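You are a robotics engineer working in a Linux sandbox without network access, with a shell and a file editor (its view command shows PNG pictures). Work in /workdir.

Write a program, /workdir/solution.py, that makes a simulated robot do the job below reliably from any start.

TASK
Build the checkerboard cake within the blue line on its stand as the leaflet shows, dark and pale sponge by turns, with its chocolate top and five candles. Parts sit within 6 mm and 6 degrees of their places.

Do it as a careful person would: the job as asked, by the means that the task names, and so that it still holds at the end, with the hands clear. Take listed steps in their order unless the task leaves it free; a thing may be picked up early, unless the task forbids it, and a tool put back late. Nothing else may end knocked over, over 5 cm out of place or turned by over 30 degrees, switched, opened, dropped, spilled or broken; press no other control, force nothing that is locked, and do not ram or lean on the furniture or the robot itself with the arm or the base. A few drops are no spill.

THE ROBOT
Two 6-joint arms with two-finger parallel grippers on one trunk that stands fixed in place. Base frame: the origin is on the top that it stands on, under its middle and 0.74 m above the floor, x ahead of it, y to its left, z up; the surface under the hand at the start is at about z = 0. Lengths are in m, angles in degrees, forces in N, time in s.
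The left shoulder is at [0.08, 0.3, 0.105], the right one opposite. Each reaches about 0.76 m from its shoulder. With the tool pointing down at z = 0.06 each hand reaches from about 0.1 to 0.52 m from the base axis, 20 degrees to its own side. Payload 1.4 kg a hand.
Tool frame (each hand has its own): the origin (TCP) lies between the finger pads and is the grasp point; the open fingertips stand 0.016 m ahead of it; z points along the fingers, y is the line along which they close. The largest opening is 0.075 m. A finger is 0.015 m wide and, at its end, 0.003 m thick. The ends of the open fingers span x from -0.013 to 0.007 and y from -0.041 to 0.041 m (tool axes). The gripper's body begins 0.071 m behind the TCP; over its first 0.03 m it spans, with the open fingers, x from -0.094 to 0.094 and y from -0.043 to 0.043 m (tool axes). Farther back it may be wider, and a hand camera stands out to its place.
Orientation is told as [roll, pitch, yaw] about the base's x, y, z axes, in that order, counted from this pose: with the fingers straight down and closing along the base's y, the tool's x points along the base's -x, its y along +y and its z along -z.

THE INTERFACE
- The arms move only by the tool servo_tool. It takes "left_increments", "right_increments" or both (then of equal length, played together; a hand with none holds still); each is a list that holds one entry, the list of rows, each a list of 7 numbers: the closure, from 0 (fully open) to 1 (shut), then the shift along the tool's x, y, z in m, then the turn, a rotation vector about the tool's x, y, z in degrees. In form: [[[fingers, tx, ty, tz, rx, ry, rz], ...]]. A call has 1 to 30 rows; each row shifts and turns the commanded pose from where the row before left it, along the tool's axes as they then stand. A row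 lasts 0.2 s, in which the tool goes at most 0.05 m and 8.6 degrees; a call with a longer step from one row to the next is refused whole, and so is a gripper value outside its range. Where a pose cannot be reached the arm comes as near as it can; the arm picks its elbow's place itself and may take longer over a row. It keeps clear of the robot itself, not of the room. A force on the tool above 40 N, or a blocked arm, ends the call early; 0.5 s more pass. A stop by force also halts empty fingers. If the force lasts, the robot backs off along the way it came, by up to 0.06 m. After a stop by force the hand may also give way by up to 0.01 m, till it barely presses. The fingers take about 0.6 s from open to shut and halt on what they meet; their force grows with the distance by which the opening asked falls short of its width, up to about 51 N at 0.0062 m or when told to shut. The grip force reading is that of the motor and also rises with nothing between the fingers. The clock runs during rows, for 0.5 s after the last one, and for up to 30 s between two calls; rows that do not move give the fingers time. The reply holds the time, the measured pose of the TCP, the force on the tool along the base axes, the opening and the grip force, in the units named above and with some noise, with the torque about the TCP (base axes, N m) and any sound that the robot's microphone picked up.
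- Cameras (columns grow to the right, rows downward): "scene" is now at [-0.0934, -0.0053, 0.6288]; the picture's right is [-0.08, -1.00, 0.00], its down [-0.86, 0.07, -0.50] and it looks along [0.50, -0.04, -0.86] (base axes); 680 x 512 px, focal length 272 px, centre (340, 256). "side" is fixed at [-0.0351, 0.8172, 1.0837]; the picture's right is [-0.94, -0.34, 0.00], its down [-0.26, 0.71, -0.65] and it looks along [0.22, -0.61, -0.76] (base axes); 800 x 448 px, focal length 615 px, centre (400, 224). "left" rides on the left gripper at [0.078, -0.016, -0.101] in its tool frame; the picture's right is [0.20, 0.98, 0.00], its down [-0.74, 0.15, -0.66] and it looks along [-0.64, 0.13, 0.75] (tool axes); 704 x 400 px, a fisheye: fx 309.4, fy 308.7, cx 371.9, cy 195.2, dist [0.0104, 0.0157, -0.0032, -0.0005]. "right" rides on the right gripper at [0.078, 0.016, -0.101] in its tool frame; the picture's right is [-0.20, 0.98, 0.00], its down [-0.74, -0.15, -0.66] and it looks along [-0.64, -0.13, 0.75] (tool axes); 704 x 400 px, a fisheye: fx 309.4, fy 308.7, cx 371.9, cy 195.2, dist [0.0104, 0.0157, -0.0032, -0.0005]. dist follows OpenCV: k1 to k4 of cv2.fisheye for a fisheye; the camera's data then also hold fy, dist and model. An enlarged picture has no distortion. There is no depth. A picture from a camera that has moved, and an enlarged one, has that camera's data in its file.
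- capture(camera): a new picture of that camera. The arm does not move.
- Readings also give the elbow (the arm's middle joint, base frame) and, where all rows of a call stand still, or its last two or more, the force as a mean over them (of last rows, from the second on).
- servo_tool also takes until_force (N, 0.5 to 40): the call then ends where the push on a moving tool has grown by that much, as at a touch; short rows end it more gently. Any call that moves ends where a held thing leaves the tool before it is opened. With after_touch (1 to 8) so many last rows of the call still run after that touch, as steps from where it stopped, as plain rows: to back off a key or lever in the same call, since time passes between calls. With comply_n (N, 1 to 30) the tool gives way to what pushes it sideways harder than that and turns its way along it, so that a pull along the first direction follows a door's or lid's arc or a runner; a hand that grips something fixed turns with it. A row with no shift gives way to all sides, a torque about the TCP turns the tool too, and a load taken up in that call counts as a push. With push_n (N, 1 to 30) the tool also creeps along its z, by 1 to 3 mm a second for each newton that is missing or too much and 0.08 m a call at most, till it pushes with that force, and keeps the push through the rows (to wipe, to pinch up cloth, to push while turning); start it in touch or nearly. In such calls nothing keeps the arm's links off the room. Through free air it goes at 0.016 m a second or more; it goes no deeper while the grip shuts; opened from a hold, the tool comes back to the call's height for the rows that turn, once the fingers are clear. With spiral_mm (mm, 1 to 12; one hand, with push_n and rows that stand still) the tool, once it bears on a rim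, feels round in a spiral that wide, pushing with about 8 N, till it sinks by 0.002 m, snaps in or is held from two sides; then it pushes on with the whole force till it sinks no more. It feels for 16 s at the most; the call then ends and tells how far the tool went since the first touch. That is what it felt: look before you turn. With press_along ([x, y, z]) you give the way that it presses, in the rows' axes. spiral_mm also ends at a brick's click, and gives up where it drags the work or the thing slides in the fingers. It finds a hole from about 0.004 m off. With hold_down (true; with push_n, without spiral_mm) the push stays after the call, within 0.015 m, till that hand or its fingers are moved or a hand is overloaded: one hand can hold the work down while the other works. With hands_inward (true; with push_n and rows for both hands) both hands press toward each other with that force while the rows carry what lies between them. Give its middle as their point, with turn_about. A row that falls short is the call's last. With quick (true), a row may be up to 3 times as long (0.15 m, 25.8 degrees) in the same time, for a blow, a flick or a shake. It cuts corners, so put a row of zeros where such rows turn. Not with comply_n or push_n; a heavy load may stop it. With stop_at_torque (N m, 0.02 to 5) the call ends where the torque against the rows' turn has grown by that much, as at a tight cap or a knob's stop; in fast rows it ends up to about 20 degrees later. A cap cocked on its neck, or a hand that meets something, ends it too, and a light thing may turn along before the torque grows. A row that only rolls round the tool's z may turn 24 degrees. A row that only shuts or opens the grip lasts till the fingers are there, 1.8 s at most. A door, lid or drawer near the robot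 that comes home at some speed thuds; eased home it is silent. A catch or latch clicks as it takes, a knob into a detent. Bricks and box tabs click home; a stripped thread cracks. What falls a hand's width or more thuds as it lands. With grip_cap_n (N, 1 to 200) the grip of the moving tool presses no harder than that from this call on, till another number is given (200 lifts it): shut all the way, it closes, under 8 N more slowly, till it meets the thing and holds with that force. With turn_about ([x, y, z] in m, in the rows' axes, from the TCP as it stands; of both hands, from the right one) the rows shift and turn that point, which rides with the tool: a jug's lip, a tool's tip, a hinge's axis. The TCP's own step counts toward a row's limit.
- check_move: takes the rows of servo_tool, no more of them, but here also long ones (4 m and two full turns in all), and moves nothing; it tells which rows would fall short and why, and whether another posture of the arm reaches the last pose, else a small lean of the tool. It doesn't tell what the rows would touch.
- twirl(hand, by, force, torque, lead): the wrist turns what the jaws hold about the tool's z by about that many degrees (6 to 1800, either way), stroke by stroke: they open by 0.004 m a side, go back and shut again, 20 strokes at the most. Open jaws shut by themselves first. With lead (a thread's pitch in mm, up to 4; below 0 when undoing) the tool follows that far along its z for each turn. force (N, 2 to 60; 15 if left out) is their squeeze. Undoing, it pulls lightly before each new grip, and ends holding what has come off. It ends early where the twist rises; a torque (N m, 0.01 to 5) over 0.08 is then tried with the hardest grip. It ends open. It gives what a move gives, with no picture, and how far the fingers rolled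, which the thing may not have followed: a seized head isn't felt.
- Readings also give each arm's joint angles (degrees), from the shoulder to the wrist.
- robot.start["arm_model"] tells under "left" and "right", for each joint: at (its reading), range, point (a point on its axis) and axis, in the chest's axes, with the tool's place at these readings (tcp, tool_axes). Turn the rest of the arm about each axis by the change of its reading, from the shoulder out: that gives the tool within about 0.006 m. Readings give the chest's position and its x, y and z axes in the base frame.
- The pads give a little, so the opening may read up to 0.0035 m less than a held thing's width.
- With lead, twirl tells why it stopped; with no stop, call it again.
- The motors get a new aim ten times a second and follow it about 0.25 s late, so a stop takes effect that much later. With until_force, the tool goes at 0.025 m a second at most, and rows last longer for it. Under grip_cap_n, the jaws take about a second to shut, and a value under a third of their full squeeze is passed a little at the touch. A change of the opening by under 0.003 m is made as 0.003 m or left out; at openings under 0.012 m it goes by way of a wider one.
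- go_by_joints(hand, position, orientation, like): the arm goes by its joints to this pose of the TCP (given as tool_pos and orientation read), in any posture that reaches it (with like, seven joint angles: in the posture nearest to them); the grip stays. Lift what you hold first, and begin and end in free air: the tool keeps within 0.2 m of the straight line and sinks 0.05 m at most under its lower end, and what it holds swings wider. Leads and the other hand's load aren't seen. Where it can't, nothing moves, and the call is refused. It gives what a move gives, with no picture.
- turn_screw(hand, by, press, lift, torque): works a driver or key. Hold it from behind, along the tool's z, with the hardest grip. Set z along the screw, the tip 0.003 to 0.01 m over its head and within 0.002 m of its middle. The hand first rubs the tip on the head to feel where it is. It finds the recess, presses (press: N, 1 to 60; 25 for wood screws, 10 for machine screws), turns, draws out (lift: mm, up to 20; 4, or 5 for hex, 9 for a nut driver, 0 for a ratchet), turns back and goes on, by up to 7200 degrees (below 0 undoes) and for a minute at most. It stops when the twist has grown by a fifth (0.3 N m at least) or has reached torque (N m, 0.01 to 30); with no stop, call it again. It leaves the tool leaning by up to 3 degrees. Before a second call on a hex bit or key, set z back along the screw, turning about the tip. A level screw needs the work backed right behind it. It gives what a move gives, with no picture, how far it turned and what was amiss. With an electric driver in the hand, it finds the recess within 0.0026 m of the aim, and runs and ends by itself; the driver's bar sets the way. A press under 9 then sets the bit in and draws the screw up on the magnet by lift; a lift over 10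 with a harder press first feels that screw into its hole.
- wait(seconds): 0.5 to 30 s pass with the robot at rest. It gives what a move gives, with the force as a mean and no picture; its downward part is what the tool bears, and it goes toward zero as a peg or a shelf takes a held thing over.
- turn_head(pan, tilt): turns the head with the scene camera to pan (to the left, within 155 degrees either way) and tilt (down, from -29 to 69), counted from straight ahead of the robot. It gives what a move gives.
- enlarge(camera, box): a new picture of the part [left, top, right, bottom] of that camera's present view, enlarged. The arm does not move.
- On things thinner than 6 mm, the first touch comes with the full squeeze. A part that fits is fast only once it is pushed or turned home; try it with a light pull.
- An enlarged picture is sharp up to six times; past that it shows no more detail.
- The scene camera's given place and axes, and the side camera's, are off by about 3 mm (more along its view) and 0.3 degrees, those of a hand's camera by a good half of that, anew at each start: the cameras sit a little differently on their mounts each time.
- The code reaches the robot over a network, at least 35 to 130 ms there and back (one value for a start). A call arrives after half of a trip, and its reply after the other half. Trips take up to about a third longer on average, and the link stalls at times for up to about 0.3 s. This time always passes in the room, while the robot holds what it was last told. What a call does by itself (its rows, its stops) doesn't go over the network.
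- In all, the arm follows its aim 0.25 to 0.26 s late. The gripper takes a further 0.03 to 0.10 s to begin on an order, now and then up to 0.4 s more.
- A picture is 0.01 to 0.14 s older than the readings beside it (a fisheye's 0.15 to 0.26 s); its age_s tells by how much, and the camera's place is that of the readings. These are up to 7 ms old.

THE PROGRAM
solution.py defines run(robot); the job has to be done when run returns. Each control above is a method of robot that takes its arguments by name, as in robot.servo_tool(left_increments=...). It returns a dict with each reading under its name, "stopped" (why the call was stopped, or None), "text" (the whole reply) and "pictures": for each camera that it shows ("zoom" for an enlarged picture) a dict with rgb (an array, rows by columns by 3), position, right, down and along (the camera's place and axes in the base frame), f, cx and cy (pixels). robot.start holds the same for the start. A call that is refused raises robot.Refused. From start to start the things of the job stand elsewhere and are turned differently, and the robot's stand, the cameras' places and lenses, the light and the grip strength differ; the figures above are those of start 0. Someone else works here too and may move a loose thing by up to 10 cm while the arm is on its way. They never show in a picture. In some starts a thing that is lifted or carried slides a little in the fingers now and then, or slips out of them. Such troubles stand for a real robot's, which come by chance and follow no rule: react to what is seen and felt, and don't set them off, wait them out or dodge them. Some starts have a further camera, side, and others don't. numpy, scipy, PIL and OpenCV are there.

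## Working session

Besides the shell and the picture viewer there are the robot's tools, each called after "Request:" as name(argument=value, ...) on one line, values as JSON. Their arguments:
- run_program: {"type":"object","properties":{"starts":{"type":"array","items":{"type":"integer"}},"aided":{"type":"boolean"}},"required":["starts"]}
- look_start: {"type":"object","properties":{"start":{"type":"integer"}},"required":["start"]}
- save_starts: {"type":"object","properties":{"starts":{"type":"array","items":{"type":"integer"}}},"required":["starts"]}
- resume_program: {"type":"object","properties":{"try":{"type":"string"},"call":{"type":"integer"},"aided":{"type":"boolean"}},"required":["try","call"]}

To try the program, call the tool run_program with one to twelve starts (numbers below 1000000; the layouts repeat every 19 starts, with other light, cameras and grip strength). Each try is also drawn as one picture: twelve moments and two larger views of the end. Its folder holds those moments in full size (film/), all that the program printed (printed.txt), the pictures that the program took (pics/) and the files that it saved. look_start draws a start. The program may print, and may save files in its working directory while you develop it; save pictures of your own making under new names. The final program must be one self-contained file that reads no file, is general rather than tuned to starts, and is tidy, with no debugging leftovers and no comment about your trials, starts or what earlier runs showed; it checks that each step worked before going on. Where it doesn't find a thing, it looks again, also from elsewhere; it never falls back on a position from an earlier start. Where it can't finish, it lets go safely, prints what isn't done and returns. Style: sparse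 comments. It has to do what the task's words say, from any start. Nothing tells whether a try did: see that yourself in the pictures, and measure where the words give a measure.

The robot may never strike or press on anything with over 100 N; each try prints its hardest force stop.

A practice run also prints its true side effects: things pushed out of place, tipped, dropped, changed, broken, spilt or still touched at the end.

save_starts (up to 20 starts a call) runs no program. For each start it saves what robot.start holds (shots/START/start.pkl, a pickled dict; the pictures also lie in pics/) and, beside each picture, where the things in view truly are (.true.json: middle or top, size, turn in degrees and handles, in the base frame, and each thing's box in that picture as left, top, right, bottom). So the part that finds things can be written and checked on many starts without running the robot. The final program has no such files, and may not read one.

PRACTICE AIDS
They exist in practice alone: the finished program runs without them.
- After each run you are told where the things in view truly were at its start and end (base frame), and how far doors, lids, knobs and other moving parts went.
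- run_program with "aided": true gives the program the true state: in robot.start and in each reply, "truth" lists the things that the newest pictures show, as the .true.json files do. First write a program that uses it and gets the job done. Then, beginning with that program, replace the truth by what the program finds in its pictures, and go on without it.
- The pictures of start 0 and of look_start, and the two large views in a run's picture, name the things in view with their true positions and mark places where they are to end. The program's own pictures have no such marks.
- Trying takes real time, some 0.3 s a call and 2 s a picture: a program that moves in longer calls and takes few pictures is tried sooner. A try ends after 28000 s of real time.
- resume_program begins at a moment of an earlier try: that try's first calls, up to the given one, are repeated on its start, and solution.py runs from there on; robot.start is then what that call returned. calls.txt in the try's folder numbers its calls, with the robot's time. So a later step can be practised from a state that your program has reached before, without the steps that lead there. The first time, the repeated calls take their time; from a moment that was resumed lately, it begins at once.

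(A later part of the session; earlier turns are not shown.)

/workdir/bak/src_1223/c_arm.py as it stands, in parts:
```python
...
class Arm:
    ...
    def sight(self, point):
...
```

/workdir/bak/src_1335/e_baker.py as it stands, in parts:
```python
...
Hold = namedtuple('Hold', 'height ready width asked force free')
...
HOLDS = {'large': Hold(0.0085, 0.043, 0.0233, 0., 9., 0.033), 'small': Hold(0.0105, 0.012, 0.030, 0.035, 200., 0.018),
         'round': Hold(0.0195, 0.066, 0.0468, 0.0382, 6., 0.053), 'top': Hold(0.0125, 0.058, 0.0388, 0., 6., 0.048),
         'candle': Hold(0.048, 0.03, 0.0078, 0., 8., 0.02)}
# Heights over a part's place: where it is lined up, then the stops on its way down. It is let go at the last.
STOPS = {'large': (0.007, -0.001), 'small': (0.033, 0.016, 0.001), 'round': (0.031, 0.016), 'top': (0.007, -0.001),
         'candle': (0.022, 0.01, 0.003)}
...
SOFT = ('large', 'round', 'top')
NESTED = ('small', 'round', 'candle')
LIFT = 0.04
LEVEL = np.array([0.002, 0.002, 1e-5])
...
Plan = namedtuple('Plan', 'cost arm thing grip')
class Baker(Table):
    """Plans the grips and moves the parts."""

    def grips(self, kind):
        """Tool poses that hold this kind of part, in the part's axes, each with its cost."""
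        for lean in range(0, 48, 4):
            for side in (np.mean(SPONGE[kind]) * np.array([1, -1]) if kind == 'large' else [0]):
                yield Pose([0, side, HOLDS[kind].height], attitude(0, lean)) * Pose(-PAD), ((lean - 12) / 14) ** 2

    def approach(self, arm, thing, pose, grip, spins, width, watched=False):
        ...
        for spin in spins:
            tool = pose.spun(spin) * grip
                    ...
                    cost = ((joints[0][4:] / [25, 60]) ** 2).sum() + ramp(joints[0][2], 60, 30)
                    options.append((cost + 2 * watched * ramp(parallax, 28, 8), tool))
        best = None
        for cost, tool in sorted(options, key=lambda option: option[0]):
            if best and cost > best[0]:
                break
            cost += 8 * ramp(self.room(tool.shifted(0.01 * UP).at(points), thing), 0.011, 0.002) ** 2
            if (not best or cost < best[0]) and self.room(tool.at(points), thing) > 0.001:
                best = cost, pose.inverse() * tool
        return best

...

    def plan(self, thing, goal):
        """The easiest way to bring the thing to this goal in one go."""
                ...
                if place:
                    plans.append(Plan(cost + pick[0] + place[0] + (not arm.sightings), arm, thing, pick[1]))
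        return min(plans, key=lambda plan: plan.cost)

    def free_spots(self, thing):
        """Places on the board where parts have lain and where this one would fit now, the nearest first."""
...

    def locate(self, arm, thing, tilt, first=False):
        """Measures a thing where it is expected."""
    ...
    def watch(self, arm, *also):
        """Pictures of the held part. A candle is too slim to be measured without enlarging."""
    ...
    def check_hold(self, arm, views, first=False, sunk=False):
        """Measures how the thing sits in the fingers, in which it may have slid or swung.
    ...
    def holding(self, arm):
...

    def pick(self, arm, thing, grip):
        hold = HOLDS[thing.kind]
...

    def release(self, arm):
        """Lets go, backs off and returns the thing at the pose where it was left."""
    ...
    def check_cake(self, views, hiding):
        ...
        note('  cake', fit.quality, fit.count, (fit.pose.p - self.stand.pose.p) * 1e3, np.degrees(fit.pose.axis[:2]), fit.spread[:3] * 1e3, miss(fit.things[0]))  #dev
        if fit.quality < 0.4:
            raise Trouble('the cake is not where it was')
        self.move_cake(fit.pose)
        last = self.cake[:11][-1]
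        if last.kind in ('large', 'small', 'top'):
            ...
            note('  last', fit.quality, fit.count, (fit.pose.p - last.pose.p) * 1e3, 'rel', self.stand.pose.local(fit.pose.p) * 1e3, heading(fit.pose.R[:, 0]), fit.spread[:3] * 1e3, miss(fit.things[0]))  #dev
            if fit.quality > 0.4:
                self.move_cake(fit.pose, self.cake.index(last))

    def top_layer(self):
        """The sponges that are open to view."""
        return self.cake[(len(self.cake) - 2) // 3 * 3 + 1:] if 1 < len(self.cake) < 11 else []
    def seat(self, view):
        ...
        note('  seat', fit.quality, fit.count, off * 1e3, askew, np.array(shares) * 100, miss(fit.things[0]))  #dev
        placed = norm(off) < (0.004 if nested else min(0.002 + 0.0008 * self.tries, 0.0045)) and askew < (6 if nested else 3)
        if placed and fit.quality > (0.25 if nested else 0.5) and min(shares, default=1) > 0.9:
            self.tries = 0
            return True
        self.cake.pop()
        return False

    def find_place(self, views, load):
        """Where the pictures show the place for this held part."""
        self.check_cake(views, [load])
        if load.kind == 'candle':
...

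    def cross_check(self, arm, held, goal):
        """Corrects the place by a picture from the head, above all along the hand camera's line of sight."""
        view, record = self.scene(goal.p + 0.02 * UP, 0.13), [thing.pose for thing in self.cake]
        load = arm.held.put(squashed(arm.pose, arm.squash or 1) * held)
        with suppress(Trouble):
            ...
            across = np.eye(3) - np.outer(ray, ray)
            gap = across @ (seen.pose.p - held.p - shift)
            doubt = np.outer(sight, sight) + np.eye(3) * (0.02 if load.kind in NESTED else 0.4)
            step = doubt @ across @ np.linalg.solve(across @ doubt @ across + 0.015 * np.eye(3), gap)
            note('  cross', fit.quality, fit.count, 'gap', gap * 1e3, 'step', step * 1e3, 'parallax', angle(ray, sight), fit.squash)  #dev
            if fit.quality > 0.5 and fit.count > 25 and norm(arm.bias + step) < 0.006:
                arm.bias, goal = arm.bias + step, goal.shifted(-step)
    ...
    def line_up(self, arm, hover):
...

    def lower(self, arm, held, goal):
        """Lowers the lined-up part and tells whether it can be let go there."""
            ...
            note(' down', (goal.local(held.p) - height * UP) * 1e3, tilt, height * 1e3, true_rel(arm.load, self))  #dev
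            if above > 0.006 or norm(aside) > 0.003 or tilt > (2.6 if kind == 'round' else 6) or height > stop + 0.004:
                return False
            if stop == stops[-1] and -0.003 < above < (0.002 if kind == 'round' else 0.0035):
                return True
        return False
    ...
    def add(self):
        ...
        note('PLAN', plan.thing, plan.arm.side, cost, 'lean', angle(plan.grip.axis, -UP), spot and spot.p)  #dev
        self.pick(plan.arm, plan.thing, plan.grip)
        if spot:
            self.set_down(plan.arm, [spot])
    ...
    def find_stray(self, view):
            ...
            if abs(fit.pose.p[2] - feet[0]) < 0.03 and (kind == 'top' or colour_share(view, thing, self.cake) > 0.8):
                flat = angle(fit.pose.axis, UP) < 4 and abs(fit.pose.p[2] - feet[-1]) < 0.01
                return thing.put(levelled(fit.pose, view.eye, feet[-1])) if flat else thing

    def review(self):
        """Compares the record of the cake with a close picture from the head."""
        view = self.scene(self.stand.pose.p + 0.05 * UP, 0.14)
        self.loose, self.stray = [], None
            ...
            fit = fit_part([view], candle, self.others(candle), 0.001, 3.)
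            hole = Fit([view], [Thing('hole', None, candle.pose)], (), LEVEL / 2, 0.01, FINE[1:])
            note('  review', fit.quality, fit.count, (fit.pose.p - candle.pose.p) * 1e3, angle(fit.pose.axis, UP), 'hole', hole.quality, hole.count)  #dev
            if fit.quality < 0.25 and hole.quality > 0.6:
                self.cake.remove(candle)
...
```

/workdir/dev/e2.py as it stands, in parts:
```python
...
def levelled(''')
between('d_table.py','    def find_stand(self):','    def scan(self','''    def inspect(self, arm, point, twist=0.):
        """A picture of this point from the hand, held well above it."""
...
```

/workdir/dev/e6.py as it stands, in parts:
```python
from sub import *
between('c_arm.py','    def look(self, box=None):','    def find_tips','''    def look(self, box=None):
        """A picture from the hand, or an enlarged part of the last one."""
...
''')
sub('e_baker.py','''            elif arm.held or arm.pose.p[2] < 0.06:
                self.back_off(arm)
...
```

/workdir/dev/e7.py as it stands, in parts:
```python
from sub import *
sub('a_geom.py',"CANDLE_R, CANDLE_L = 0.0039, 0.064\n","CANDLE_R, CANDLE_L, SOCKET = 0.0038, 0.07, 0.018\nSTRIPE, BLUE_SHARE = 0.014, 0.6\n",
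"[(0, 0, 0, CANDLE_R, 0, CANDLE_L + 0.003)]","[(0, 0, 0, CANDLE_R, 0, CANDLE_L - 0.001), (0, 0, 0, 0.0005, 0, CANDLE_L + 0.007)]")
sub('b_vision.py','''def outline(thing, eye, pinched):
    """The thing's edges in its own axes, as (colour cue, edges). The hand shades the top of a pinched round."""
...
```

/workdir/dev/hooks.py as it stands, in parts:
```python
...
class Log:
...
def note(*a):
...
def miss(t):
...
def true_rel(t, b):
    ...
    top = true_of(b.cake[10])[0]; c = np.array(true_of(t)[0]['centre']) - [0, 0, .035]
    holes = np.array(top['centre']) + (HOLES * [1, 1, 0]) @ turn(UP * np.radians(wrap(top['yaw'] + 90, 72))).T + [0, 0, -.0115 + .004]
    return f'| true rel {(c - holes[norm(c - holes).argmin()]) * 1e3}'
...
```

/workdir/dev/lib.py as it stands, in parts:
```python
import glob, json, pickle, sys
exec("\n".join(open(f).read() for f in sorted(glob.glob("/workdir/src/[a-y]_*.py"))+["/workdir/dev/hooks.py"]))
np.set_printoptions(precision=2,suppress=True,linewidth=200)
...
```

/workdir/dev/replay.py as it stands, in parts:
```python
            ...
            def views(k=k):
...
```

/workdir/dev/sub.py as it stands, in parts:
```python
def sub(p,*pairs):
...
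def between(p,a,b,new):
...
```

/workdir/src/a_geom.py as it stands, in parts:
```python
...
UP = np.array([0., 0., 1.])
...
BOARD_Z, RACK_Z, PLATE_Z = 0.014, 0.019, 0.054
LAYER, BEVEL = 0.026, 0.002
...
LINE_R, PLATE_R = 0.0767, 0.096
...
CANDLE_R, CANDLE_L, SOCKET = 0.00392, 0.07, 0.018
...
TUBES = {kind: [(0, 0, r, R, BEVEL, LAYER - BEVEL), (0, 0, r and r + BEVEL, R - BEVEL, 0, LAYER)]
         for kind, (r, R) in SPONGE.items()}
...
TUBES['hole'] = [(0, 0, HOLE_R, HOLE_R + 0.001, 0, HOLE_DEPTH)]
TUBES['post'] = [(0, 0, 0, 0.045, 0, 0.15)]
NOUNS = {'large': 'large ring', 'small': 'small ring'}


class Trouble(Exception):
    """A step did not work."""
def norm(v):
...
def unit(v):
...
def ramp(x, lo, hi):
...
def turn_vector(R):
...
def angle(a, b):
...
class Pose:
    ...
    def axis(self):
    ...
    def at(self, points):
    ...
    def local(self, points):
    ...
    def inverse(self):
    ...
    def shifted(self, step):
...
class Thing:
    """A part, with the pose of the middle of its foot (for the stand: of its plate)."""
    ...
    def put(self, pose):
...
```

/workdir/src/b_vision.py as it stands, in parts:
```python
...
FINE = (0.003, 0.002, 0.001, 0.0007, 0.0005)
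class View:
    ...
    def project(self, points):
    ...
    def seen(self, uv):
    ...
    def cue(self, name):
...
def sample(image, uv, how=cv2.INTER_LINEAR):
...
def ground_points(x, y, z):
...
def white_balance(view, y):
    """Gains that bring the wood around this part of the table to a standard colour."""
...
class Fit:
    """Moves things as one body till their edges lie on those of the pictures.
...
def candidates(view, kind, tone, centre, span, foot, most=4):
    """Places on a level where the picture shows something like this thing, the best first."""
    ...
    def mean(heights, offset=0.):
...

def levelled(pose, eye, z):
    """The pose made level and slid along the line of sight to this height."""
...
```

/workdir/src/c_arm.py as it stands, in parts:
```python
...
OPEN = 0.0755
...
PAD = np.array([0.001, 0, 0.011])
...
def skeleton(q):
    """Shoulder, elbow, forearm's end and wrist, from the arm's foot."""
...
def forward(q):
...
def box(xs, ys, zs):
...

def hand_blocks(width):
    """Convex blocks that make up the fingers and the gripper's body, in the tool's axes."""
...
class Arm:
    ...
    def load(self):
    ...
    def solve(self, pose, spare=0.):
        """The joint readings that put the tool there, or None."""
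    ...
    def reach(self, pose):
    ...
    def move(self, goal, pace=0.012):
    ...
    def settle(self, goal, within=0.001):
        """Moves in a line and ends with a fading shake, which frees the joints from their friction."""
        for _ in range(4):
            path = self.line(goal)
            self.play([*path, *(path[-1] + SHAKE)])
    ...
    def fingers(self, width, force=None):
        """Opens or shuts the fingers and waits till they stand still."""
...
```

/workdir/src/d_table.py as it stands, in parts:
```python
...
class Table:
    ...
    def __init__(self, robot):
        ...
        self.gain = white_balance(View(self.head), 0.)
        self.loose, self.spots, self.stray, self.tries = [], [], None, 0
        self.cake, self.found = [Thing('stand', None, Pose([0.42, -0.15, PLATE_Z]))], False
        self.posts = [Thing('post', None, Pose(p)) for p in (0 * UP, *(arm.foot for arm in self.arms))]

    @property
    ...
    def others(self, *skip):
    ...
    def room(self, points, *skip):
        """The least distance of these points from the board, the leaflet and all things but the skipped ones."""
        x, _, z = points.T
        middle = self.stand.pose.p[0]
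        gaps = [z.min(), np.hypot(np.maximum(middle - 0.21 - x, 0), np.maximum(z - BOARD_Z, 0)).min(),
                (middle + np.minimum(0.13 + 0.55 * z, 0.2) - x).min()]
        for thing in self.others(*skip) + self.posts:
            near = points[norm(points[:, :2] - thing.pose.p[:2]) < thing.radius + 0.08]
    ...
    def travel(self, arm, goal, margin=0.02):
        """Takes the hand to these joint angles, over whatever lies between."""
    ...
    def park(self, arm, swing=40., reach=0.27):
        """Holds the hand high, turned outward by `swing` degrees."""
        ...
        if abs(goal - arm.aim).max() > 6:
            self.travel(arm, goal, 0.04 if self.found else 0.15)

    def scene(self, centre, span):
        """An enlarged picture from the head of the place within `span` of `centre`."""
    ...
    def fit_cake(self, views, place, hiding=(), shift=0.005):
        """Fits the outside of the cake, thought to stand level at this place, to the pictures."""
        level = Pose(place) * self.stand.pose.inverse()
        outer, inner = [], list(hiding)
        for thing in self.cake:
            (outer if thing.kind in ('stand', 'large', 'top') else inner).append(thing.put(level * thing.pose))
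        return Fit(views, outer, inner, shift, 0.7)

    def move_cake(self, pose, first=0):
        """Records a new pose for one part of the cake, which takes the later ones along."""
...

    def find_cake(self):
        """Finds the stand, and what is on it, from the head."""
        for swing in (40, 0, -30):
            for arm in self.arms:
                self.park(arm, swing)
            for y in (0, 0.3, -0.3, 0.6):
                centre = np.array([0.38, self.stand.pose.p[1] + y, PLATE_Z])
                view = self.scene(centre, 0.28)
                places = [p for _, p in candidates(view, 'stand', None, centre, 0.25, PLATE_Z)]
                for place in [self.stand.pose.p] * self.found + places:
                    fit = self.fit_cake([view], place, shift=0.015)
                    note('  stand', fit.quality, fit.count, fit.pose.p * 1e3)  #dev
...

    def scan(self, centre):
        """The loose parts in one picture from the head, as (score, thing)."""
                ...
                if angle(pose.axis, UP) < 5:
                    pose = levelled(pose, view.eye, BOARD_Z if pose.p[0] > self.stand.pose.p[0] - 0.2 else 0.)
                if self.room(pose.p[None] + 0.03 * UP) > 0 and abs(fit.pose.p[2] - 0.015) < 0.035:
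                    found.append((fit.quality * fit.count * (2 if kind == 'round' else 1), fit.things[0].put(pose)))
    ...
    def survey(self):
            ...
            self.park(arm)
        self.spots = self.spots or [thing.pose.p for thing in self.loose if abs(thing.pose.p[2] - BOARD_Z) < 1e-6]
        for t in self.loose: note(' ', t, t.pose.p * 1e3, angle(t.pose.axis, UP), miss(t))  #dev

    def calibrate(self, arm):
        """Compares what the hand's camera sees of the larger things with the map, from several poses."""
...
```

```bash
cd /workdir; cat dev/x_full.py dev/t3.py dev/t27.py dev/ev.py dev/m.py dev/replay.py dev/moved.py; ls runs | tail -20; nproc; free -g
```

```text
MOST = int('__MOST__')
@guarded
def run(robot):
    robot = Log(robot)
    b = begin(robot); last = []
    for k in range(9):
        try:
            if k or not RESUME: b.take_stock()
            if b.done:
                print('finished'); note('END'); return
            while not b.done:
                freeze(b); b.add()
        except Trouble as e:
            note('TROUBLE', e); print(len(b.cake) - 1, e)
            last.append((len(b.cake), str(e)))
            if last[-3:] == [last[-1]] * 3 or len(last) >= MOST: break
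    print('gave up')
from lib import *
import time
def world(s):
    b=Baker(Fake(s))
    for t in truth(s):
        k,tone=NAMES[t['name']]; p=np.r_[t['centre'][:2],t['centre'][2]-{'stand': -.02, 'top': .012, 'candle': .035}.get(k, .013)]
        (b.cake if k=='stand' else b.loose).append(Thing(k,tone,Pose(p,turn(np.array([0,-np.radians(t['tilt']),0])))))
    b.spots=[t.pose.p for t in b.loose if abs(t.pose.p[2]-BOARD_Z)<1e-4]
    return b
if __name__=='__main__':
  for s in map(int,sys.argv[1:]):
    b=world(s); out=[]; t0=time.time()
    while len(b.cake)<16 and len(out)<20:
        kind,tone=PARTS[len(b.cake)-1]
        g=b.goal(); goal=g.shifted(max(STOPS[kind][-1],0)*UP)
        cost,plan,spot=min((b.route(t,goal) for t in b.loose if (t.kind,t.tone)==(kind,tone)),key=lambda r:r[0]); thing=plan.thing
        if plan.arm: plan.arm.sightings=[1]; out.append('%s%s%.1f/%.0f%s'%(kind[0],plan.arm.side[0].upper(),cost,angle(plan.grip.axis,-UP),' RELAY'*bool(spot)))
        else: out.append(kind+' NONE')
        if spot: thing.pose=spot; continue
        b.loose.remove(thing); b.cake.append(thing.put(g))
        if kind=='top': b.holes=np.argsort(-norm(g.at(HOLES)-b.arms[0].foot))
    print(s,' '.join(out),'%.0fs'%(time.time()-t0),flush=True)
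from lib import *
arm=Arm(Fake(1),'right'); left=Arm(Fake(1),'left')
B=np.vstack([box((-.085,-.01),(-.035,0,.035),(-.05,-.1,-.15)),[[.07,.02,-.11]]])
def seg(X,a,b):
    t=np.clip(((X-a)*(b-a)).sum(-1)/((b-a)**2).sum(-1),0,1); return norm(X-a-t[...,None]*(b-a))
def clear(q):
    X=forward(q).at(B); S=skeleton(q); return min(seg(X,0*UP,S[0]).min(),seg(X,S[0],S[1]).min())-.0645
for p,t in (([.15,-.3,0.],0),([.169,-.298,.007],9),([.183,-.316,.009],12),([.206,-.309,.013],17),([.217,-.297,.014],0),([.19,-.362,.009],12)):
    pose=Pose(p,turn(np.radians([0,-t,0]))); print(p,t)
    for name,leans,sides,off in (('now',range(0,48,4),[0],[0]),('neg',range(-24,48,4),[0],[0]),('side10',range(-8,48,4),[-10,10],[0]),('side20',range(-8,48,4),[-20,20],[0]),('wall',range(0,48,4),[0],[-.036,.036])):
      for a in (arm,left):
        best=(-1,)
        for l in leans:
            for s in sides:
                for o in off:
                    g=Pose([0,o,.0105],attitude(0,l)@turn(np.radians([s,0,0])))*Pose(-PAD)
                    for spin in range(0,360,12):
                        tool=pose.spun(spin)*g; q=a.solve(tool,3); q2=a.solve(tool.shifted(.04*pose.axis),1.5)
                        if q is not None and q2 is not None: best=max(best,(round(min(clear(q),clear(q2))*1e3,1),l,s,o,q.round().tolist()))
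        if best[0]>-1 or a is arm: print('   ',a.side,name,best)
import pickle,glob
def events(run):
    ev=[];f=open(glob.glob(f'/workdir/runs/{run}')[0]+'/log.pkl','rb')
    try:
        while True: ev.append(pickle.load(f))
    except EOFError: pass
    return ev
def calls(run): return [e for e in events(run) if not e[1].startswith('note')]
from lib import *
# m.py RUN cols width k... : k counts the pictures as the notes do
def pic(run,k):
    return pics(run)[k-1]
if __name__=='__main__':
    mont([pic(sys.argv[1],int(k)) for k in sys.argv[4:]],int(sys.argv[2]),'/workdir/pics/a.png',int(sys.argv[3]) or None)
from m import *
def unpack(t): return Thing(t[0],t[1],Pose(t[2],t[3]))
def fits_of(run):
    L=load(run); n0=0; files=pics(run)
    for e in L:
        if e[1]=='note:fit':
            k=e[2]
            def views(k=k):
                out=[]
                for n,g,p,R,free in k['views']:
                    v=View(loadpic(files[n-1-n0]),g,Pose(p,R)); v.free=np.frombuffer(zlib.decompress(free),np.uint8).reshape(v.free.shape).copy(); out.append(v)
                return out
            yield k['views'][0][0],views,dict(things=[unpack(t) for t in k['things']],others=[unpack(t) for t in k['others']],shift=k['shift'],tilt=k['tilt'],reaches=k['reaches'],jaws=k['jaws'] and Pose(*k['jaws']),squash=k['squash'])
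if __name__=='__main__':
    run,cols,zoom=sys.argv[1],int(sys.argv[2]),float(sys.argv[3]); want=list(map(int,sys.argv[4:])); ims={}
    for n,views,kw in fits_of(run):
        if n in want:
            V=views(); f=Fit(V,**kw); print(n,f.things[0],len(f.things),'q%.2f n%d'%(f.quality,f.count),(f.pose.p-kw['things'][0].pose.p)*1e3)
            sh=[t.put(squashed(kw['jaws'],getattr(f,'squash',1))*t.pose) for t in f.things] if kw['jaws'] else f.things
            for v,i in zip(V,range(9)): ims[n,i]=draw(v,sh,kw['others'],ims.get((n,i)),zoom)
    mont(list(ims.values()),cols,'../pics/a.png')
from ev import *
import sys,re,numpy as np
for run in sys.argv[1:]:
  for d in sorted(glob.glob('/workdir/runs/'+run)):
    C=calls(d.split('/')[-1]); first={}; told=set()
    plans=[(int(l.split()[0][1:]),l.split('PLAN')[1].split(' lean')[0]) for l in open(d+'/notes.txt') if 'PLAN' in l]
    for e in C:
        for t in e[3].get('truth') or []:
            c=np.array(t['centre']); L=first.setdefault(t['name'],[])
            low=c[2]<(.056 if 'candle' in t['name'] else .036 if 'stand' in t['name'] else .029)
            if low and all(np.linalg.norm(c-o)>.012 for o in L):
                L.append(c)
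                if plans and e[0]>plans[0][0]:
                    print(d[-11:],'c%d'%e[0],t['name'],(c*1e3).round(),'t',t['tilt'],[p for p in plans if p[0]<=e[0]][-1])
025_start15
026_start0
026_start14
026_start3
026_start8
027_start0
027_start1
027_start11
027_start13
027_start14
027_start17
027_start2
027_start3
027_start5
027_start7
027_start8
027_start9
028_start1
028_start11
028_start13
2
               total        used        free      shared  buff/cache   available
Mem:               3           0           3           0           0           3
Swap:              0           0           0
```

```bash
cd /workdir; cp -r src bak/src_1430; cat > /tmp/ed1.py <<'EOF'
from sub import *
sub('a_geom.py', """TUBES['post'] = [(0, 0, 0, 0.045, 0, 0.15)]
""", """TUBES['post'] = [(0, 0, 0, 0.045, 0, 0.15)]
TUBES['holder'] = [(0, 0, 0, 0.025, BOARD_Z - RACK_Z, 0.015)]
""")
sub('b_vision.py', """def levelled(pose, eye, z):""", """def blue_share(view, candle):
    \"\"\"How much of the candle's middle line is blue in the picture.\"\"\"
    uv = view.project(candle.pose.at(np.outer(np.linspace(SOCKET, CANDLE_L, 40), UP)))
    return sample(view.cue('blue'), uv).mean()


def levelled(pose, eye, z):""")
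sub('c_arm.py', """def hand_blocks(width):""", """def leeway(q):
    \"\"\"How much nearer to its own shoulder and upper arm the robot would let the hand come.\"\"\"
    hand = np.vstack([box((-0.085, -0.01), (-0.035, 0, 0.035), (-0.05, -0.1, -0.15)), box([0.07], (-0.02, 0.02), [-0.11])])
    shoulder, elbow = skeleton(q)[:2]
    arm = np.vstack([np.linspace(0 * UP, shoulder, 10), np.linspace(shoulder, elbow, 20)])
    return norm(forward(q).at(hand)[:, None] - arm).min() - 0.0645


def hand_blocks(width):""")

sub('d_table.py', """        self.loose, self.spots, self.stray, self.tries = [], [], None, 0
        self.cake, self.found = [Thing('stand', None, Pose([0.42, -0.15, PLATE_Z]))], False
        self.posts = [Thing('post', None, Pose(p)) for p in (0 * UP, *(arm.foot for arm in self.arms))]
""", """        self.cake = [Thing('stand', None, Pose([0.42, -0.15, PLATE_Z]))]
        self.fixed = [Thing('post', None, Pose(p)) for p in (0 * UP, *(arm.foot for arm in self.arms))]
        self.loose, self.stray = [], None
        # The board is laid out around the place where the stand is first seen, and reaches as far as the parts lie.
        self.middle, self.ends = None, []
""", """        middle = self.stand.pose.p[0]
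        gaps""", """        middle = self.middle or self.stand.pose.p[0]
        gaps""", "self.others(*skip) + self.posts:", "self.others(*skip) + self.fixed:",
"0.04 if self.found else 0.15", "0.04 if self.middle else 0.15",
"""        level = Pose(place) * self.stand.pose.inverse()
        outer, inner = [], list(hiding)
        for thing in self.cake:
            (outer if thing.kind in ('stand', 'large', 'top') else inner).append(thing.put(level * thing.pose))
""", """        level, from_hand = Pose(place) * self.stand.pose.inverse(), views[0].dist is not None
        outer, inner = [], list(hiding)
        for thing in self.cake:
            fitted = thing.kind in ('stand', 'large') or thing.kind == 'top' and from_hand
            (outer if fitted else inner).append(thing.put(level * thing.pose))
""", """BOARD_Z if pose.p[0] > self.stand.pose.p[0] - 0.2 else 0.)""", """BOARD_Z if pose.p[0] > self.middle - 0.232 else 0.)""",
"""                if self.room(pose.p[None] + 0.03 * UP) > 0 and abs""", """                if self.room(pose.p[None] + 0.03 * UP) > 0 and abs""",
"""        self.spots = self.spots or [thing.pose.p for thing in self.loose if abs(thing.pose.p[2] - BOARD_Z) < 1e-6]
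""", """        self.ends = self.ends or sorted(thing.pose.p[1] for thing in self.others())
        self.fixed += [Thing('holder', None, thing.pose) for thing in self.loose if thing.kind == 'candle'
                       and all(norm(thing.pose.p - other.pose.p) > 0.01 for other in self.fixed)]
""")
between('d_table.py', "    def find_cake(self):", "    def scan(self, centre):", '''    def close_up(self):
        return self.scene(self.stand.pose.p + 0.055 * UP, 0.155)

    def sight_cake(self, aside=0., least=80):
        """One look for the stand from the head. Gives the picture and the stand's pose, or None."""
        centre = np.array([0.38, self.stand.pose.p[1] + aside, PLATE_Z])
        view = self.scene(centre, 0.28)
        places = [p for _, p in candidates(view, 'stand', None, centre, 0.25, PLATE_Z)]
        for place in [self.stand.pose.p] * bool(self.middle) + places:
            fit = self.fit_cake([view], place, shift=0.015)
            note('  stand', fit.quality, fit.count, fit.pose.p * 1e3, miss(fit.things[0]))  #dev
            if fit.quality > 0.6 and fit.count > least:
                return view, levelled(fit.pose, view.eye, PLATE_Z)
        return view, None

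    def find_cake(self):
        """Finds the stand, and what is on it, moving the arms out of the line of sight if need be."""
        for swing in (40, 0, -30):
            for arm in self.arms:
                self.park(arm, swing)
            for aside in (0, 0.3, -0.3, 0.6):
                view, pose = self.sight_cake(aside)
                if pose:
                    self.move_cake(pose)
                    self.gain, self.middle = white_balance(view, pose.p[1]), self.middle or pose.p[0]
                    return
        raise Trouble('the stand is nowhere to be seen')

''')

sub('e_baker.py', "'round': Hold(0.0195, 0.066, 0.0468, 0.0382, 6., 0.053), 'top': Hold(0.0125, 0.058, 0.0388, 0., 6., 0.048),",
 "'round': Hold(0.0195, 0.066, 0.0468, 0.0385, 200., 0.053), 'top': Hold(0.0145, 0.058, 0.038, 0., 6., 0.048),",
 "'top': (0.007, -0.001),", "'top': (0.008, -0.003),",
 '''    """Plans the grips and moves the parts."""

''', '''    """Plans the grips and moves the parts."""

    def __init__(self, robot):
        super().__init__(robot)
        self.tries, self.failed = 0, []

''',
 "for lean in range(0, 48, 4):\n            for side in", "for lean in range(-24 if kind == 'small' else 0, 48, 4):\n            for side in",
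 """                    options.append((cost + 2 * watched * ramp(parallax, 28, 8), tool))
        best = None
        for cost, tool in sorted(options, key=lambda option: option[0]):
            if best and cost > best[0]:
                break
            cost += 8 * ramp(self.room(tool.shifted(0.01 * UP).at(points), thing), 0.011, 0.002) ** 2
            if (not best or cost < best[0]) and self.room(tool.at(points), thing) > 0.001:
""", """                    cost += 3 * sum(norm(tool.p - other.p) < 0.03 and norm(turn_vector(tool.R.T @ other.R)) < 0.45
                                    for other in self.failed if not arm.held)
                    options.append((cost + 2 * watched * ramp(parallax, 28, 8), tool, joints))
        best = None
        for cost, tool, joints in sorted(options, key=lambda option: option[0]):
            if best and cost > best[0]:
                break
            play = min(leeway(q) for q in joints)
            cost += 8 * ramp(self.room(tool.shifted(0.01 * UP).at(points), thing), 0.011, 0.002) ** 2
            cost += 6 * ramp(play, 0.02, 0.008) ** 2
            if (not best or cost < best[0]) and play > 0.008 and self.room(tool.at(points), thing) > 0.001:
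""",
"""plans.append(Plan(cost + pick[0] + place[0] + (not arm.sightings), arm, thing, pick[1]))""",
"""cost += pick[0] + place[0] + (not arm.sightings) + 2 * self.overhang(thing).any()
                    plans.append(Plan(cost, arm, thing, pick[1]))""",
"""    def plan(self, thing, goal):""", '''    def overhang(self, thing):
        """The shift that gets a thing out from under the stand's plate."""
        away = (thing.pose.p - self.stand.pose.p) * [1, 1, 0]
        depth = PLATE_R + thing.radius + 0.006 - norm(away)
        return unit(away) * max(depth, 0) * (thing.pose.p[2] < PLATE_Z - LAYER)

    def plan(self, thing, goal):''')
between('e_baker.py', "    def free_spots(self, thing):", "    def locate(self", '''    def free_spots(self, thing, apart=0.03):
        """Places on the board where the thing would fit, the nearest and roomiest first."""
        rows = np.arange(self.middle - 0.2 + thing.radius, self.middle + 0.04, 0.01)
        grid = ground_points(rows, np.arange(self.ends[0], self.ends[-1] + 0.005, 0.01), BOARD_Z).reshape(-1, 3)
        gaps = np.min([norm((grid - other.pose.p)[:, :2]) - other.radius for other in self.others(thing) + self.fixed], 0)
        gaps -= thing.radius
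        spots = []
        for i in np.argsort(norm(grid - thing.pose.p) + 6 * np.maximum(0.03 - gaps, 0)):
            if gaps[i] > 0.005 and all(norm(grid[i] - spot.p) > apart for spot in spots):
                spots.append(Pose(grid[i]))
        return spots

    def route(self, thing, goal):
        """The easiest way to the goal, as (cost, plan, the spot where the thing is put down on the way, or None)."""
        direct = self.plan(thing, goal)
        routes = [(direct.cost, direct, None)]
        for spot in self.free_spots(thing, 0.07)[:10] if direct.cost > 6 else []:
            first = self.plan(thing, spot)
            if first.arm:
                pose, thing.pose = thing.pose, spot
                routes.append((first.cost + self.plan(thing, goal).cost + 3, first, spot))
                thing.pose = pose
        return min(routes, key=lambda route: route[0])

''')
between('e_baker.py', "    def pick(self, arm, thing, grip):", "    def release(self", '''    def reach_for(self, arm, thing, grip):
        """Brings the open fingers around the thing."""
        tilt = 6. if thing.kind == 'small' or thing.pose.axis[2] < 0.9999 else 1.5 if thing.kind == 'candle' else 0.7
        arm.closure = 1 - HOLDS[thing.kind].ready / OPEN
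        self.travel(arm, arm.reach((thing.pose * grip).shifted(LIFT * thing.pose.axis)))
        _, stand = self.sight_cake(least=50)
        if stand and norm(stand.p - self.stand.pose.p) > 0.025:
            raise Trouble('the stand has been moved')
        self.locate(arm, thing, tilt, True)
        self.failed.append(thing.pose * grip)
        for height in (0.026, 0):
            arm.settle((thing.pose * grip).shifted(height * thing.pose.axis), 0.0012 + height / 20)
            self.locate(arm, thing, tilt)
        if norm(arm.pose.p - thing.pose.at(grip.p)) > 0.005:
            raise Trouble(f'the fingers are not around the {thing}')
        self.failed.pop()

    def pick(self, arm, thing, grip):
        hold = HOLDS[thing.kind]
        self.reach_for(arm, thing, grip)
        if thing.kind == 'round':
            # Shut in one go, the fingers would overshoot and dent the sponge.
            arm.fingers(hold.asked + 0.005, hold.force)
        arm.fingers(hold.asked, hold.force)
        note('  gripped', arm.width * 1e3, Log.me.last[arm.side + '_grip_force'])  #dev
        self.loose.remove(thing)
        self.stray = None
        arm.held, arm.bias = thing.put(arm.pose.inverse() * thing.pose), np.zeros(3)
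        arm.squash = min(arm.width / hold.width, 0.92) if thing.kind in SOFT else None
        if not self.holding(arm):
            raise Trouble(f'the fingers missed the {thing}')
        if self.overhang(thing).any():
            arm.move(arm.tool(arm.aim).shifted(self.overhang(thing) + 0.003 * UP), 0.004)
        arm.move(arm.tool(arm.aim).shifted(0.03 * thing.pose.axis))
        self.check_hold(arm, self.watch(arm), True)
        pad, meant = arm.held.pose.local(PAD), grip.at(PAD)
        note('  slid', (norm(pad[:2]) - norm(meant[:2])) * 1e3, (pad[2] - meant[2]) * 1e3)  #dev
        if np.hypot(norm(pad[:2]) - norm(meant[:2]), pad[2] - meant[2]) > 0.008 and thing.kind != 'candle':
            raise Trouble(f'the {thing} has slid in the fingers')

''')
sub('e_baker.py', """        if fit.quality < 0.4:
            raise Trouble('the cake is not where it was')
        self.move_cake(fit.pose)
""", """        if fit.quality > 0.4:
            self.move_cake(fit.pose)
        elif not any(thing.kind == 'top' for thing in hiding) or fit.count > 40 * fit.quality:
            raise Trouble('the cake is not where it was')
""",
"min(0.002 + 0.0008 * self.tries, 0.0045))", "min(0.002 + 0.0005 * self.tries, 0.0042))",
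"""            self.tries = 0
            return True""", """            self.tries, self.failed = 0, []
            return True""",
"""    def cross_check(self, arm, held, goal):
        \"\"\"Corrects the place by a picture from the head, above all along the hand camera's line of sight.\"\"\"
        view, record = self.scene(goal.p + 0.02 * UP, 0.13), [thing.pose for thing in self.cake]
""", """    def cross_check(self, arm, held, goal, resting=False):
        \"\"\"Corrects the place by a picture from the head, above all along the hand camera's line of sight.\"\"\"
        view, record = self.close_up(), [thing.pose for thing in self.cake]
""",
"""            gap = across @ (seen.pose.p - held.p - shift)
            doubt = np.outer(sight, sight) + np.eye(3) * (0.02 if load.kind in NESTED else 0.4)
            step = doubt @ across @ np.linalg.solve(across @ doubt @ across + 0.015 * np.eye(3), gap)
""", """            gap = np.r_[across @ (seen.pose.p - held.p - shift), resting * (goal.p - held.p)[2]]
            known = np.vstack([across, resting * UP])
            doubt = np.outer(sight, sight) + np.eye(3) * {'top': 1., 'large': 0.4}.get(load.kind, 0.02)
            step = doubt @ known.T @ np.linalg.solve(known @ doubt @ known.T + 0.015 * np.eye(4), gap)
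""",
"norm(arm.bias + step) < 0.006:", "norm(arm.bias + step) < (0.01 if load.kind == 'top' else 0.006):",
"""    def lower(self, arm, held, goal):""", """    def lower(self, arm, held, goal, attempt):""",
"""                return False
            *aside, above""", """                return False
            if kind == 'top':
                # The top hides nearly all of the cake from the hand.
                goal = self.cross_check(arm, held, goal, resting=True)
            *aside, above""",
"""            if above > 0.006 or norm(aside) > 0.003 or tilt > (2.6 if kind == 'round' else 6) or height > stop + 0.004:
                return False
            if stop == stops[-1] and -0.003 < above < (0.002 if kind == 'round' else 0.0035):
""", """            if norm(aside) > (0.003 if kind in NESTED else 0.0016 + 0.0006 * attempt):
                return False
            if above > 0.006 or tilt > (2.6 if kind == 'round' else 6) or height > stop + 0.004:
                return False
            if stop == stops[-1] and -0.003 < above < {'round': 0.002, 'top': 0.005}.get(kind, 0.0035):
""",
"""        for _ in range(4):
            if self.lower(arm, *self.line_up(arm, hover)):""", """        for attempt in range(4):
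            if self.lower(arm, *self.line_up(arm, hover), attempt):""",
"""        self.pick(plan.arm, plan.thing, plan.grip)
""", """        for arm in self.arms:
            if arm is not plan.arm:
                self.park(arm)
        if not plan.arm.sightings:
            self.calibrate(plan.arm)
            return
        self.pick(plan.arm, plan.thing, plan.grip)
""",
"abs(fit.pose.p[2] - feet[-1]) < 0.01\n", "abs(fit.pose.p[2] - feet[-1]) < 0.015\n",
"view = self.scene(self.stand.pose.p + 0.05 * UP, 0.14)", "view = self.close_up()",
"""            hole = Fit([view], [Thing('hole', None, candle.pose)], (), LEVEL / 2, 0.01, FINE[1:])
""", "",
"""angle(fit.pose.axis, UP), 'hole', hole.quality, hole.count)  #dev
            if fit.quality < 0.25 and hole.quality > 0.6:""", """angle(fit.pose.axis, UP), 'blue', blue_share(view, candle))  #dev
            if fit.quality < 0.25 and blue_share(view, candle) < 0.15:""")
sub('/workdir/dev/hooks.py', "[0, 0, -.0115 + .004]", "[0, 0, -.0118 + .005]")
EOF
cd dev; PYTHONPATH=/workdir/dev python3 /tmp/ed1.py; cat lib.py | head -60; grep -h "cross" ../runs/027*/notes.txt | awk '{print $4, $5}' | sort -k2 -n | head -20
```

```text
import glob, json, pickle, sys
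exec("\n".join(open(f).read() for f in sorted(glob.glob("/workdir/src/[a-y]_*.py"))+["/workdir/dev/hooks.py"]))
np.set_printoptions(precision=2,suppress=True,linewidth=200)
from mont import mont
def loadpic(f):
    if isinstance(f, tuple): f = glob.glob(f'/workdir/runs/{f[0]:03d}*/pics/{f[1]:03d}_*.png')[0]
    d = json.load(open(f[:-4] + '.json')); d['rgb'] = cv2.imread(f)[..., ::-1].copy(); return d
def draw(view, things, others=(), im=None, k=1):
    if im is None:
        im = view.rgb[..., ::-1].copy(); im[view.free == 0] = im[view.free == 0] // 2 + np.uint8([40, 0, 0])
        im = cv2.resize(im, None, fx=k, fy=k, interpolation=cv2.INTER_CUBIC)
    d = match(view, things, others, 0.001)
    uv = view.project(d[:, :3]); e = ((uv - d[:, 3:5]) * d[:, 5:7]).sum(1)
    for u, c, r in zip(uv, d[:, 7], e):
        cv2.circle(im, tuple(np.int32(np.round(((u + .5) * k - .5) * 16))), 14, (0, 255, 0) if c > .5 and abs(r) < 1 else (0, 0, 255), -1, cv2.LINE_AA, 4)
    return im
NAMES={'birthday candle':('candle',None),'cake stand':('stand',None),'chocolate cake top':('top','dark'),'chocolate sponge round':('round','dark'),'vanilla sponge round':('round','pale'),'large chocolate sponge ring':('large','dark'),'large vanilla sponge ring':('large','pale'),'small chocolate sponge ring':('small','dark'),'small vanilla sponge ring':('small','pale')}
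def truth(s):
    th={}
    for f in glob.glob(f'/workdir/shots/{s}/pics/*.true.json'):
        for t in json.load(open(f))['things']: th[(t['name'],tuple(t['centre']))]=t
    return list(th.values())
class Fake:
    Refused=Exception
    def __init__(s,n): s.start=pickle.load(open(f'/workdir/shots/{n%19}/start.pkl','rb'))
def load(d):
    out = []
    with open(rundir(d) + '/log.pkl', 'rb') as f:
        while True:
            try: out.append(pickle.load(f))
            except EOFError: return out
def rundir(d): return sorted(glob.glob(f'/workdir/runs/{d}') or glob.glob(f'/workdir/runs/{d}*'))[0]
def pics(d): return sorted(glob.glob(rundir(d)+'/pics/*.png'),key=lambda f:(int(f.split('/')[-1].split('_')[0]),f))
0.75 43.51
0.85 49.29
0.83 51.37
0.83 51.43
0.91 52.59
0.84 53.06
0.87 53.17
0.85 53.6
0.84 55.14
0.76 55.57
0.86 55.62
0.89 56.16
0.9 57.87
0.92 58.09
0.88 58.11
0.92 59.82
0.73 60.89
0.83 61.9
0.77 62.47
0.71 63.1
```

```bash
cd /workdir/dev; sed -i 's/    b.spots=.*/    b.middle=b.stand.pose.p[0]; b.ends=sorted(t.pose.p[1] for t in b.others()); b.fixed+=[Thing("holder",None,t.pose) for t in b.loose if t.kind=="candle"]/' t3.py; (python3 t3.py 0 1 4 7 10 11 12 13 3 18 > /tmp/a.txt 2>&1 &  python3 t3.py 2 5 6 8 9 14 15 16 17 > /tmp/b.txt 2>&1; wait); cat /tmp/a.txt /tmp/b.txt
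```

```text
0 sR1.0/12 rR0.1/12 large NONE sR0.6/8 rR9.2/20 lR1.8/28 sR0.1/16 round NONE tR1.0/20 cR1.8/28 cR1.3/28 cR1.5/28 cR0.8/24 cR0.9/24 25s
1 sR1.0/12 rR0.1/12 large NONE sL5.8/40 round NONE lR1.8/28 sR0.1/16 rR2.2/20 tR1.0/20 cR1.9/28 cR1.4/28 cR1.5/28 cR0.8/24 cR0.9/24 16s
4 sR1.0/12 rR0.1/12 large NONE sL6.7/44 rR0.9/16 lR1.8/28 sR0.1/16 rR7.9/0 RELAY rR0.4/20 tR1.0/20 cR1.9/28 cR1.4/28 cR1.5/28 cR0.8/24 cR0.9/24 21s
7 sR1.0/12 rR0.1/12 lR2.2/28 sR5.5/8 rR0.6/16 lR0.8/20 sR0.2/12 rR0.4/20 tR0.6/20 cR1.9/28 cR1.4/28 cR1.5/28 cR0.8/24 cR1.2/24 11s
10 sR1.0/12 rR0.1/12 large NONE sL6.7/44 round NONE lR1.8/28 sR0.1/16 rR10.6/28 tR1.0/20 cR1.9/28 cR1.4/28 cR1.5/28 cR0.8/24 cR0.9/24 25s
11 sR1.1/16 rR0.1/12 lL4.3/12 RELAY lR0.2/16 sR0.6/8 round NONE lR1.8/28 sR0.7/12 rR4.3/24 tR1.0/20 cR1.9/28 cR1.4/28 cR1.5/28 cR0.8/24 cR0.9/24 17s
12 sR1.1/16 rR0.1/12 lL4.3/12 RELAY lR0.3/16 sL4.4/40 round NONE lR1.8/28 sR0.2/12 rR1.3/20 tR1.0/20 cR1.9/28 cR1.4/28 cR1.5/28 cR0.8/24 cR0.9/24 17s
13 sR1.0/12 rR0.1/12 large NONE sL5.5/40 round NONE lR2.0/28 sR0.3/16 round NONE tR1.0/20 cR1.8/28 cR1.4/28 cR1.4/28 cR0.8/24 cR0.9/24 22s
3 sR1.0/12 rR0.1/12 large NONE sR0.0/12 rR3.2/16 lR2.3/32 sR0.3/16 rR4.3/24 tR1.0/20 cR1.9/28 cR1.4/28 cR1.5/28 cR0.8/24 cR0.9/24 11s
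18 sR1.0/12 rR0.1/12 large NONE sR0.0/12 round NONE lR2.4/32 sR0.3/16 round NONE tR1.0/20 cR1.8/28 cR1.4/28 cR1.5/28 cR0.8/24 cR0.9/24 16s
2 sR1.0/12 rR0.2/12 lR0.1/16 sR0.0/12 rR0.1/12 lR1.9/28 sR0.0/12 rR0.4/20 tR0.4/20 cR2.0/28 cR1.8/28 cR2.4/24 cR1.6/24 cR1.7/24 7s
5 sR1.0/12 rR0.2/12 lR0.0/12 sR0.0/12 rR0.1/12 lR1.1/24 sR0.0/12 rR0.4/20 tR0.4/20 cR2.0/28 cR2.4/28 cR2.4/24 cR1.5/24 cR1.7/24 7s
6 sR1.0/12 rR0.2/12 lR0.0/12 sR0.0/12 rR0.1/12 lR1.1/24 sR0.0/12 rR0.4/20 tR0.4/20 cR2.0/28 cR2.4/28 cR2.4/24 cR1.5/24 cR1.8/24 7s
8 sR1.0/12 rR0.1/12 lR0.4/20 sR0.6/12 rR0.2/16 lR2.4/16 sR0.2/12 rR0.4/20 tR0.4/20 cR2.0/28 cR1.5/28 cR1.9/24 cR1.5/24 cR1.6/24 12s
9 sR1.0/12 rR0.1/12 lR2.2/28 sR0.0/12 rR0.1/12 lR0.8/20 sR0.0/12 rR0.4/20 tR0.6/20 cR1.9/28 cR1.4/28 cR1.6/28 cR0.8/24 cR1.2/24 11s
14 sR1.0/12 rR0.2/12 lR0.1/16 sR0.2/12 rR0.1/12 lR2.4/12 sR0.5/12 rR0.4/20 tR0.4/20 cR2.0/28 cR1.5/28 cR2.4/24 cR1.5/24 cR1.7/24 7s
15 sR1.0/12 rR0.1/12 lR0.0/12 sR0.0/12 rR0.1/12 lR1.1/24 sR0.0/12 rR0.4/20 tR0.4/20 cR1.9/28 cR2.3/28 cR2.3/24 cR1.5/24 cR1.7/24 7s
16 sR1.0/12 rR0.2/16 lR0.0/12 sR0.0/12 rR0.2/16 lR1.1/24 sR0.0/12 rR0.4/20 tR0.4/20 cR2.1/28 cR2.4/28 cR2.4/24 cR1.6/24 cR1.7/24 6s
17 sR1.0/12 rR0.2/16 lR0.0/12 sR0.1/12 rR0.3/12 lR1.1/24 sR0.0/12 rR0.4/20 tR0.4/20 cR2.1/28 cR2.4/28 cR2.4/24 cR1.6/24 cR1.7/24 7s
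```

```bash
cd /workdir/dev; sed -i 's/    b=Baker(Fake(s))/    b=Baker(Fake(s)); b.cake=[]/' t3.py; (python3 t3.py 0 1 4 7 10 11 12 13 3 18 > /tmp/a.txt 2>&1 &  python3 t3.py 2 5 6 8 9 14 15 16 17 > /tmp/b.txt 2>&1; wait); cat /tmp/a.txt /tmp/b.txt
```

```text
0 lL1.6/20 sL0.8/24 rR1.1/12 lL0.9/24 sR0.7/12 rR0.2/16 lL1.2/24 sR0.1/16 rR0.4/20 tR1.2/24 cR2.3/32 cR2.2/32 cR1.4/28 cR1.4/28 cR0.8/24 7s
1 lL1.6/20 sL0.9/24 rR1.1/12 lL0.9/24 sL4.5/36 rR0.2/16 lL1.2/24 sR0.1/16 rR0.4/20 tR1.2/24 cR2.3/32 cR2.2/32 cR1.4/28 cR1.4/28 cR0.9/24 7s
4 lL1.6/20 sL0.8/24 rR1.1/12 lL0.9/24 sL5.7/44 rR0.2/16 lL1.2/24 sR0.1/16 rR0.4/20 tR1.2/24 cR2.4/32 cR2.2/32 cR1.4/28 cR1.4/28 cR0.9/24 7s
7 lR1.8/20 sR0.0/12 rR0.1/12 lR2.2/28 sR5.1/4 RELAY sR0.0/12 rR0.2/16 lL3.5/32 sR0.3/16 rR0.4/20 tR0.5/20 cR2.2/32 cR1.6/28 cR1.5/28 cR0.9/24 cR1.2/24 13s
10 lL1.6/20 sL0.8/24 rR1.1/12 lL0.9/24 sL5.7/44 rR0.2/16 lL1.2/24 sR0.1/16 rR0.4/20 tR1.2/24 cR2.3/32 cR2.2/32 cR1.4/28 cR1.4/28 cR0.9/24 7s
11 lL1.6/20 sL0.8/24 rR1.1/12 lL0.9/24 sR0.7/12 rR0.2/16 lL1.2/24 sR0.9/16 rR0.4/20 tR1.2/24 cR2.3/32 cR2.2/32 cR1.4/28 cR1.4/28 cR0.9/24 7s
12 lL1.6/20 sL0.8/24 rR1.1/12 lL0.9/24 sL4.1/36 rR0.6/16 lL1.2/24 sR0.3/16 rR0.4/20 tR1.2/24 cR2.4/32 cR2.2/32 cR1.4/28 cR1.4/28 cR0.9/24 7s
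13 lL1.4/16 sL0.6/20 rR1.1/12 lL0.6/20 sL4.4/40 rR0.2/16 lL0.9/24 sR0.1/16 rR0.4/20 tR1.1/24 cR2.4/32 cR2.2/32 cR1.4/28 cR1.3/28 cR0.9/24 7s
3 lL1.4/20 sL0.6/20 rR1.1/12 lL0.6/20 sR0.0/12 rR0.2/16 lL1.0/24 sR0.1/16 rR0.4/20 tR1.1/24 cR3.1/36 cR2.3/32 cR1.4/28 cR1.3/28 cR0.9/24 7s
18 lL1.3/16 sL0.5/20 rR1.1/12 lL0.5/20 sR0.0/12 rR0.1/16 lL0.9/24 sR0.1/16 rR0.4/20 tR1.1/24 cR3.1/36 cL2.7/32 cR1.4/28 cR1.3/28 cR0.8/24 7s
2 lR1.0/12 sR0.0/12 rR0.2/12 lR0.1/16 sR0.0/12 rR0.2/12 lR1.9/28 sR0.0/12 rR0.3/16 tR0.3/16 cR1.5/28 cR1.9/28 cR1.9/24 cR1.7/24 cR1.8/24 7s
5 lR1.0/12 sR0.0/12 rR0.2/12 lR0.0/12 sR0.0/12 rR0.1/12 lR1.1/24 sR0.0/12 rR0.2/16 tR0.8/20 cR1.6/28 cR1.5/24 cR1.7/24 cR1.5/24 cR1.9/24 7s
6 lR1.0/12 sR0.0/12 rR0.2/12 lR0.0/12 sR0.0/12 rR0.1/12 lR1.1/24 sR0.0/12 rR0.2/16 tR0.8/20 cR1.6/28 cR1.5/24 cR1.7/24 cR1.5/24 cR2.0/24 7s
8 lR1.1/16 sR0.0/12 rR0.1/12 lR0.4/20 sR0.6/12 rR0.1/12 lL4.0/12 RELAY lR0.0/12 sR0.2/12 rR0.3/16 tR0.2/16 cR1.6/28 cR1.4/28 cR0.9/24 cR1.4/24 cR1.6/24 18s
9 lR1.8/20 sR0.0/12 rR0.1/12 lR2.2/28 sR0.0/12 rR0.2/16 lL3.5/32 sR0.1/16 rR0.4/20 tR0.5/20 cR2.2/32 cR1.7/28 cR1.5/28 cR0.9/24 cR1.2/24 7s
14 lR1.0/12 sR0.0/12 rR0.2/12 lR0.1/16 sR0.2/12 rR0.2/12 lR2.4/32 sR0.5/12 rR0.3/16 tR0.3/16 cR1.6/28 cR1.5/28 cR1.9/24 cR1.6/24 cR1.7/24 7s
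15 lR1.0/12 sR0.0/12 rR0.1/12 lR0.0/12 sR0.0/12 rR0.1/12 lR1.1/24 sR0.0/12 rR0.2/16 tR0.8/20 cR1.6/28 cR1.4/24 cR1.6/24 cR1.5/24 cR1.9/24 7s
16 lR1.0/12 sR0.0/12 rR0.2/16 lR0.0/12 sR0.0/12 rR0.2/12 lR1.1/24 sR0.0/12 rR0.2/16 tR0.8/20 cR1.6/28 cR1.5/24 cR1.8/24 cR1.5/24 cR1.9/24 7s
17 lR1.0/12 sR0.0/12 rR0.2/16 lR0.0/12 sR0.1/12 rR0.3/12 lR1.1/24 sR0.0/12 rR0.2/16 tR0.8/20 cR1.6/28 cR1.5/24 cR1.7/24 cR1.5/24 cR1.9/24 7s
```

```bash
cd /workdir; MOST=8 python3 build.py x_full
```

```text
x_full 1571 lines
```

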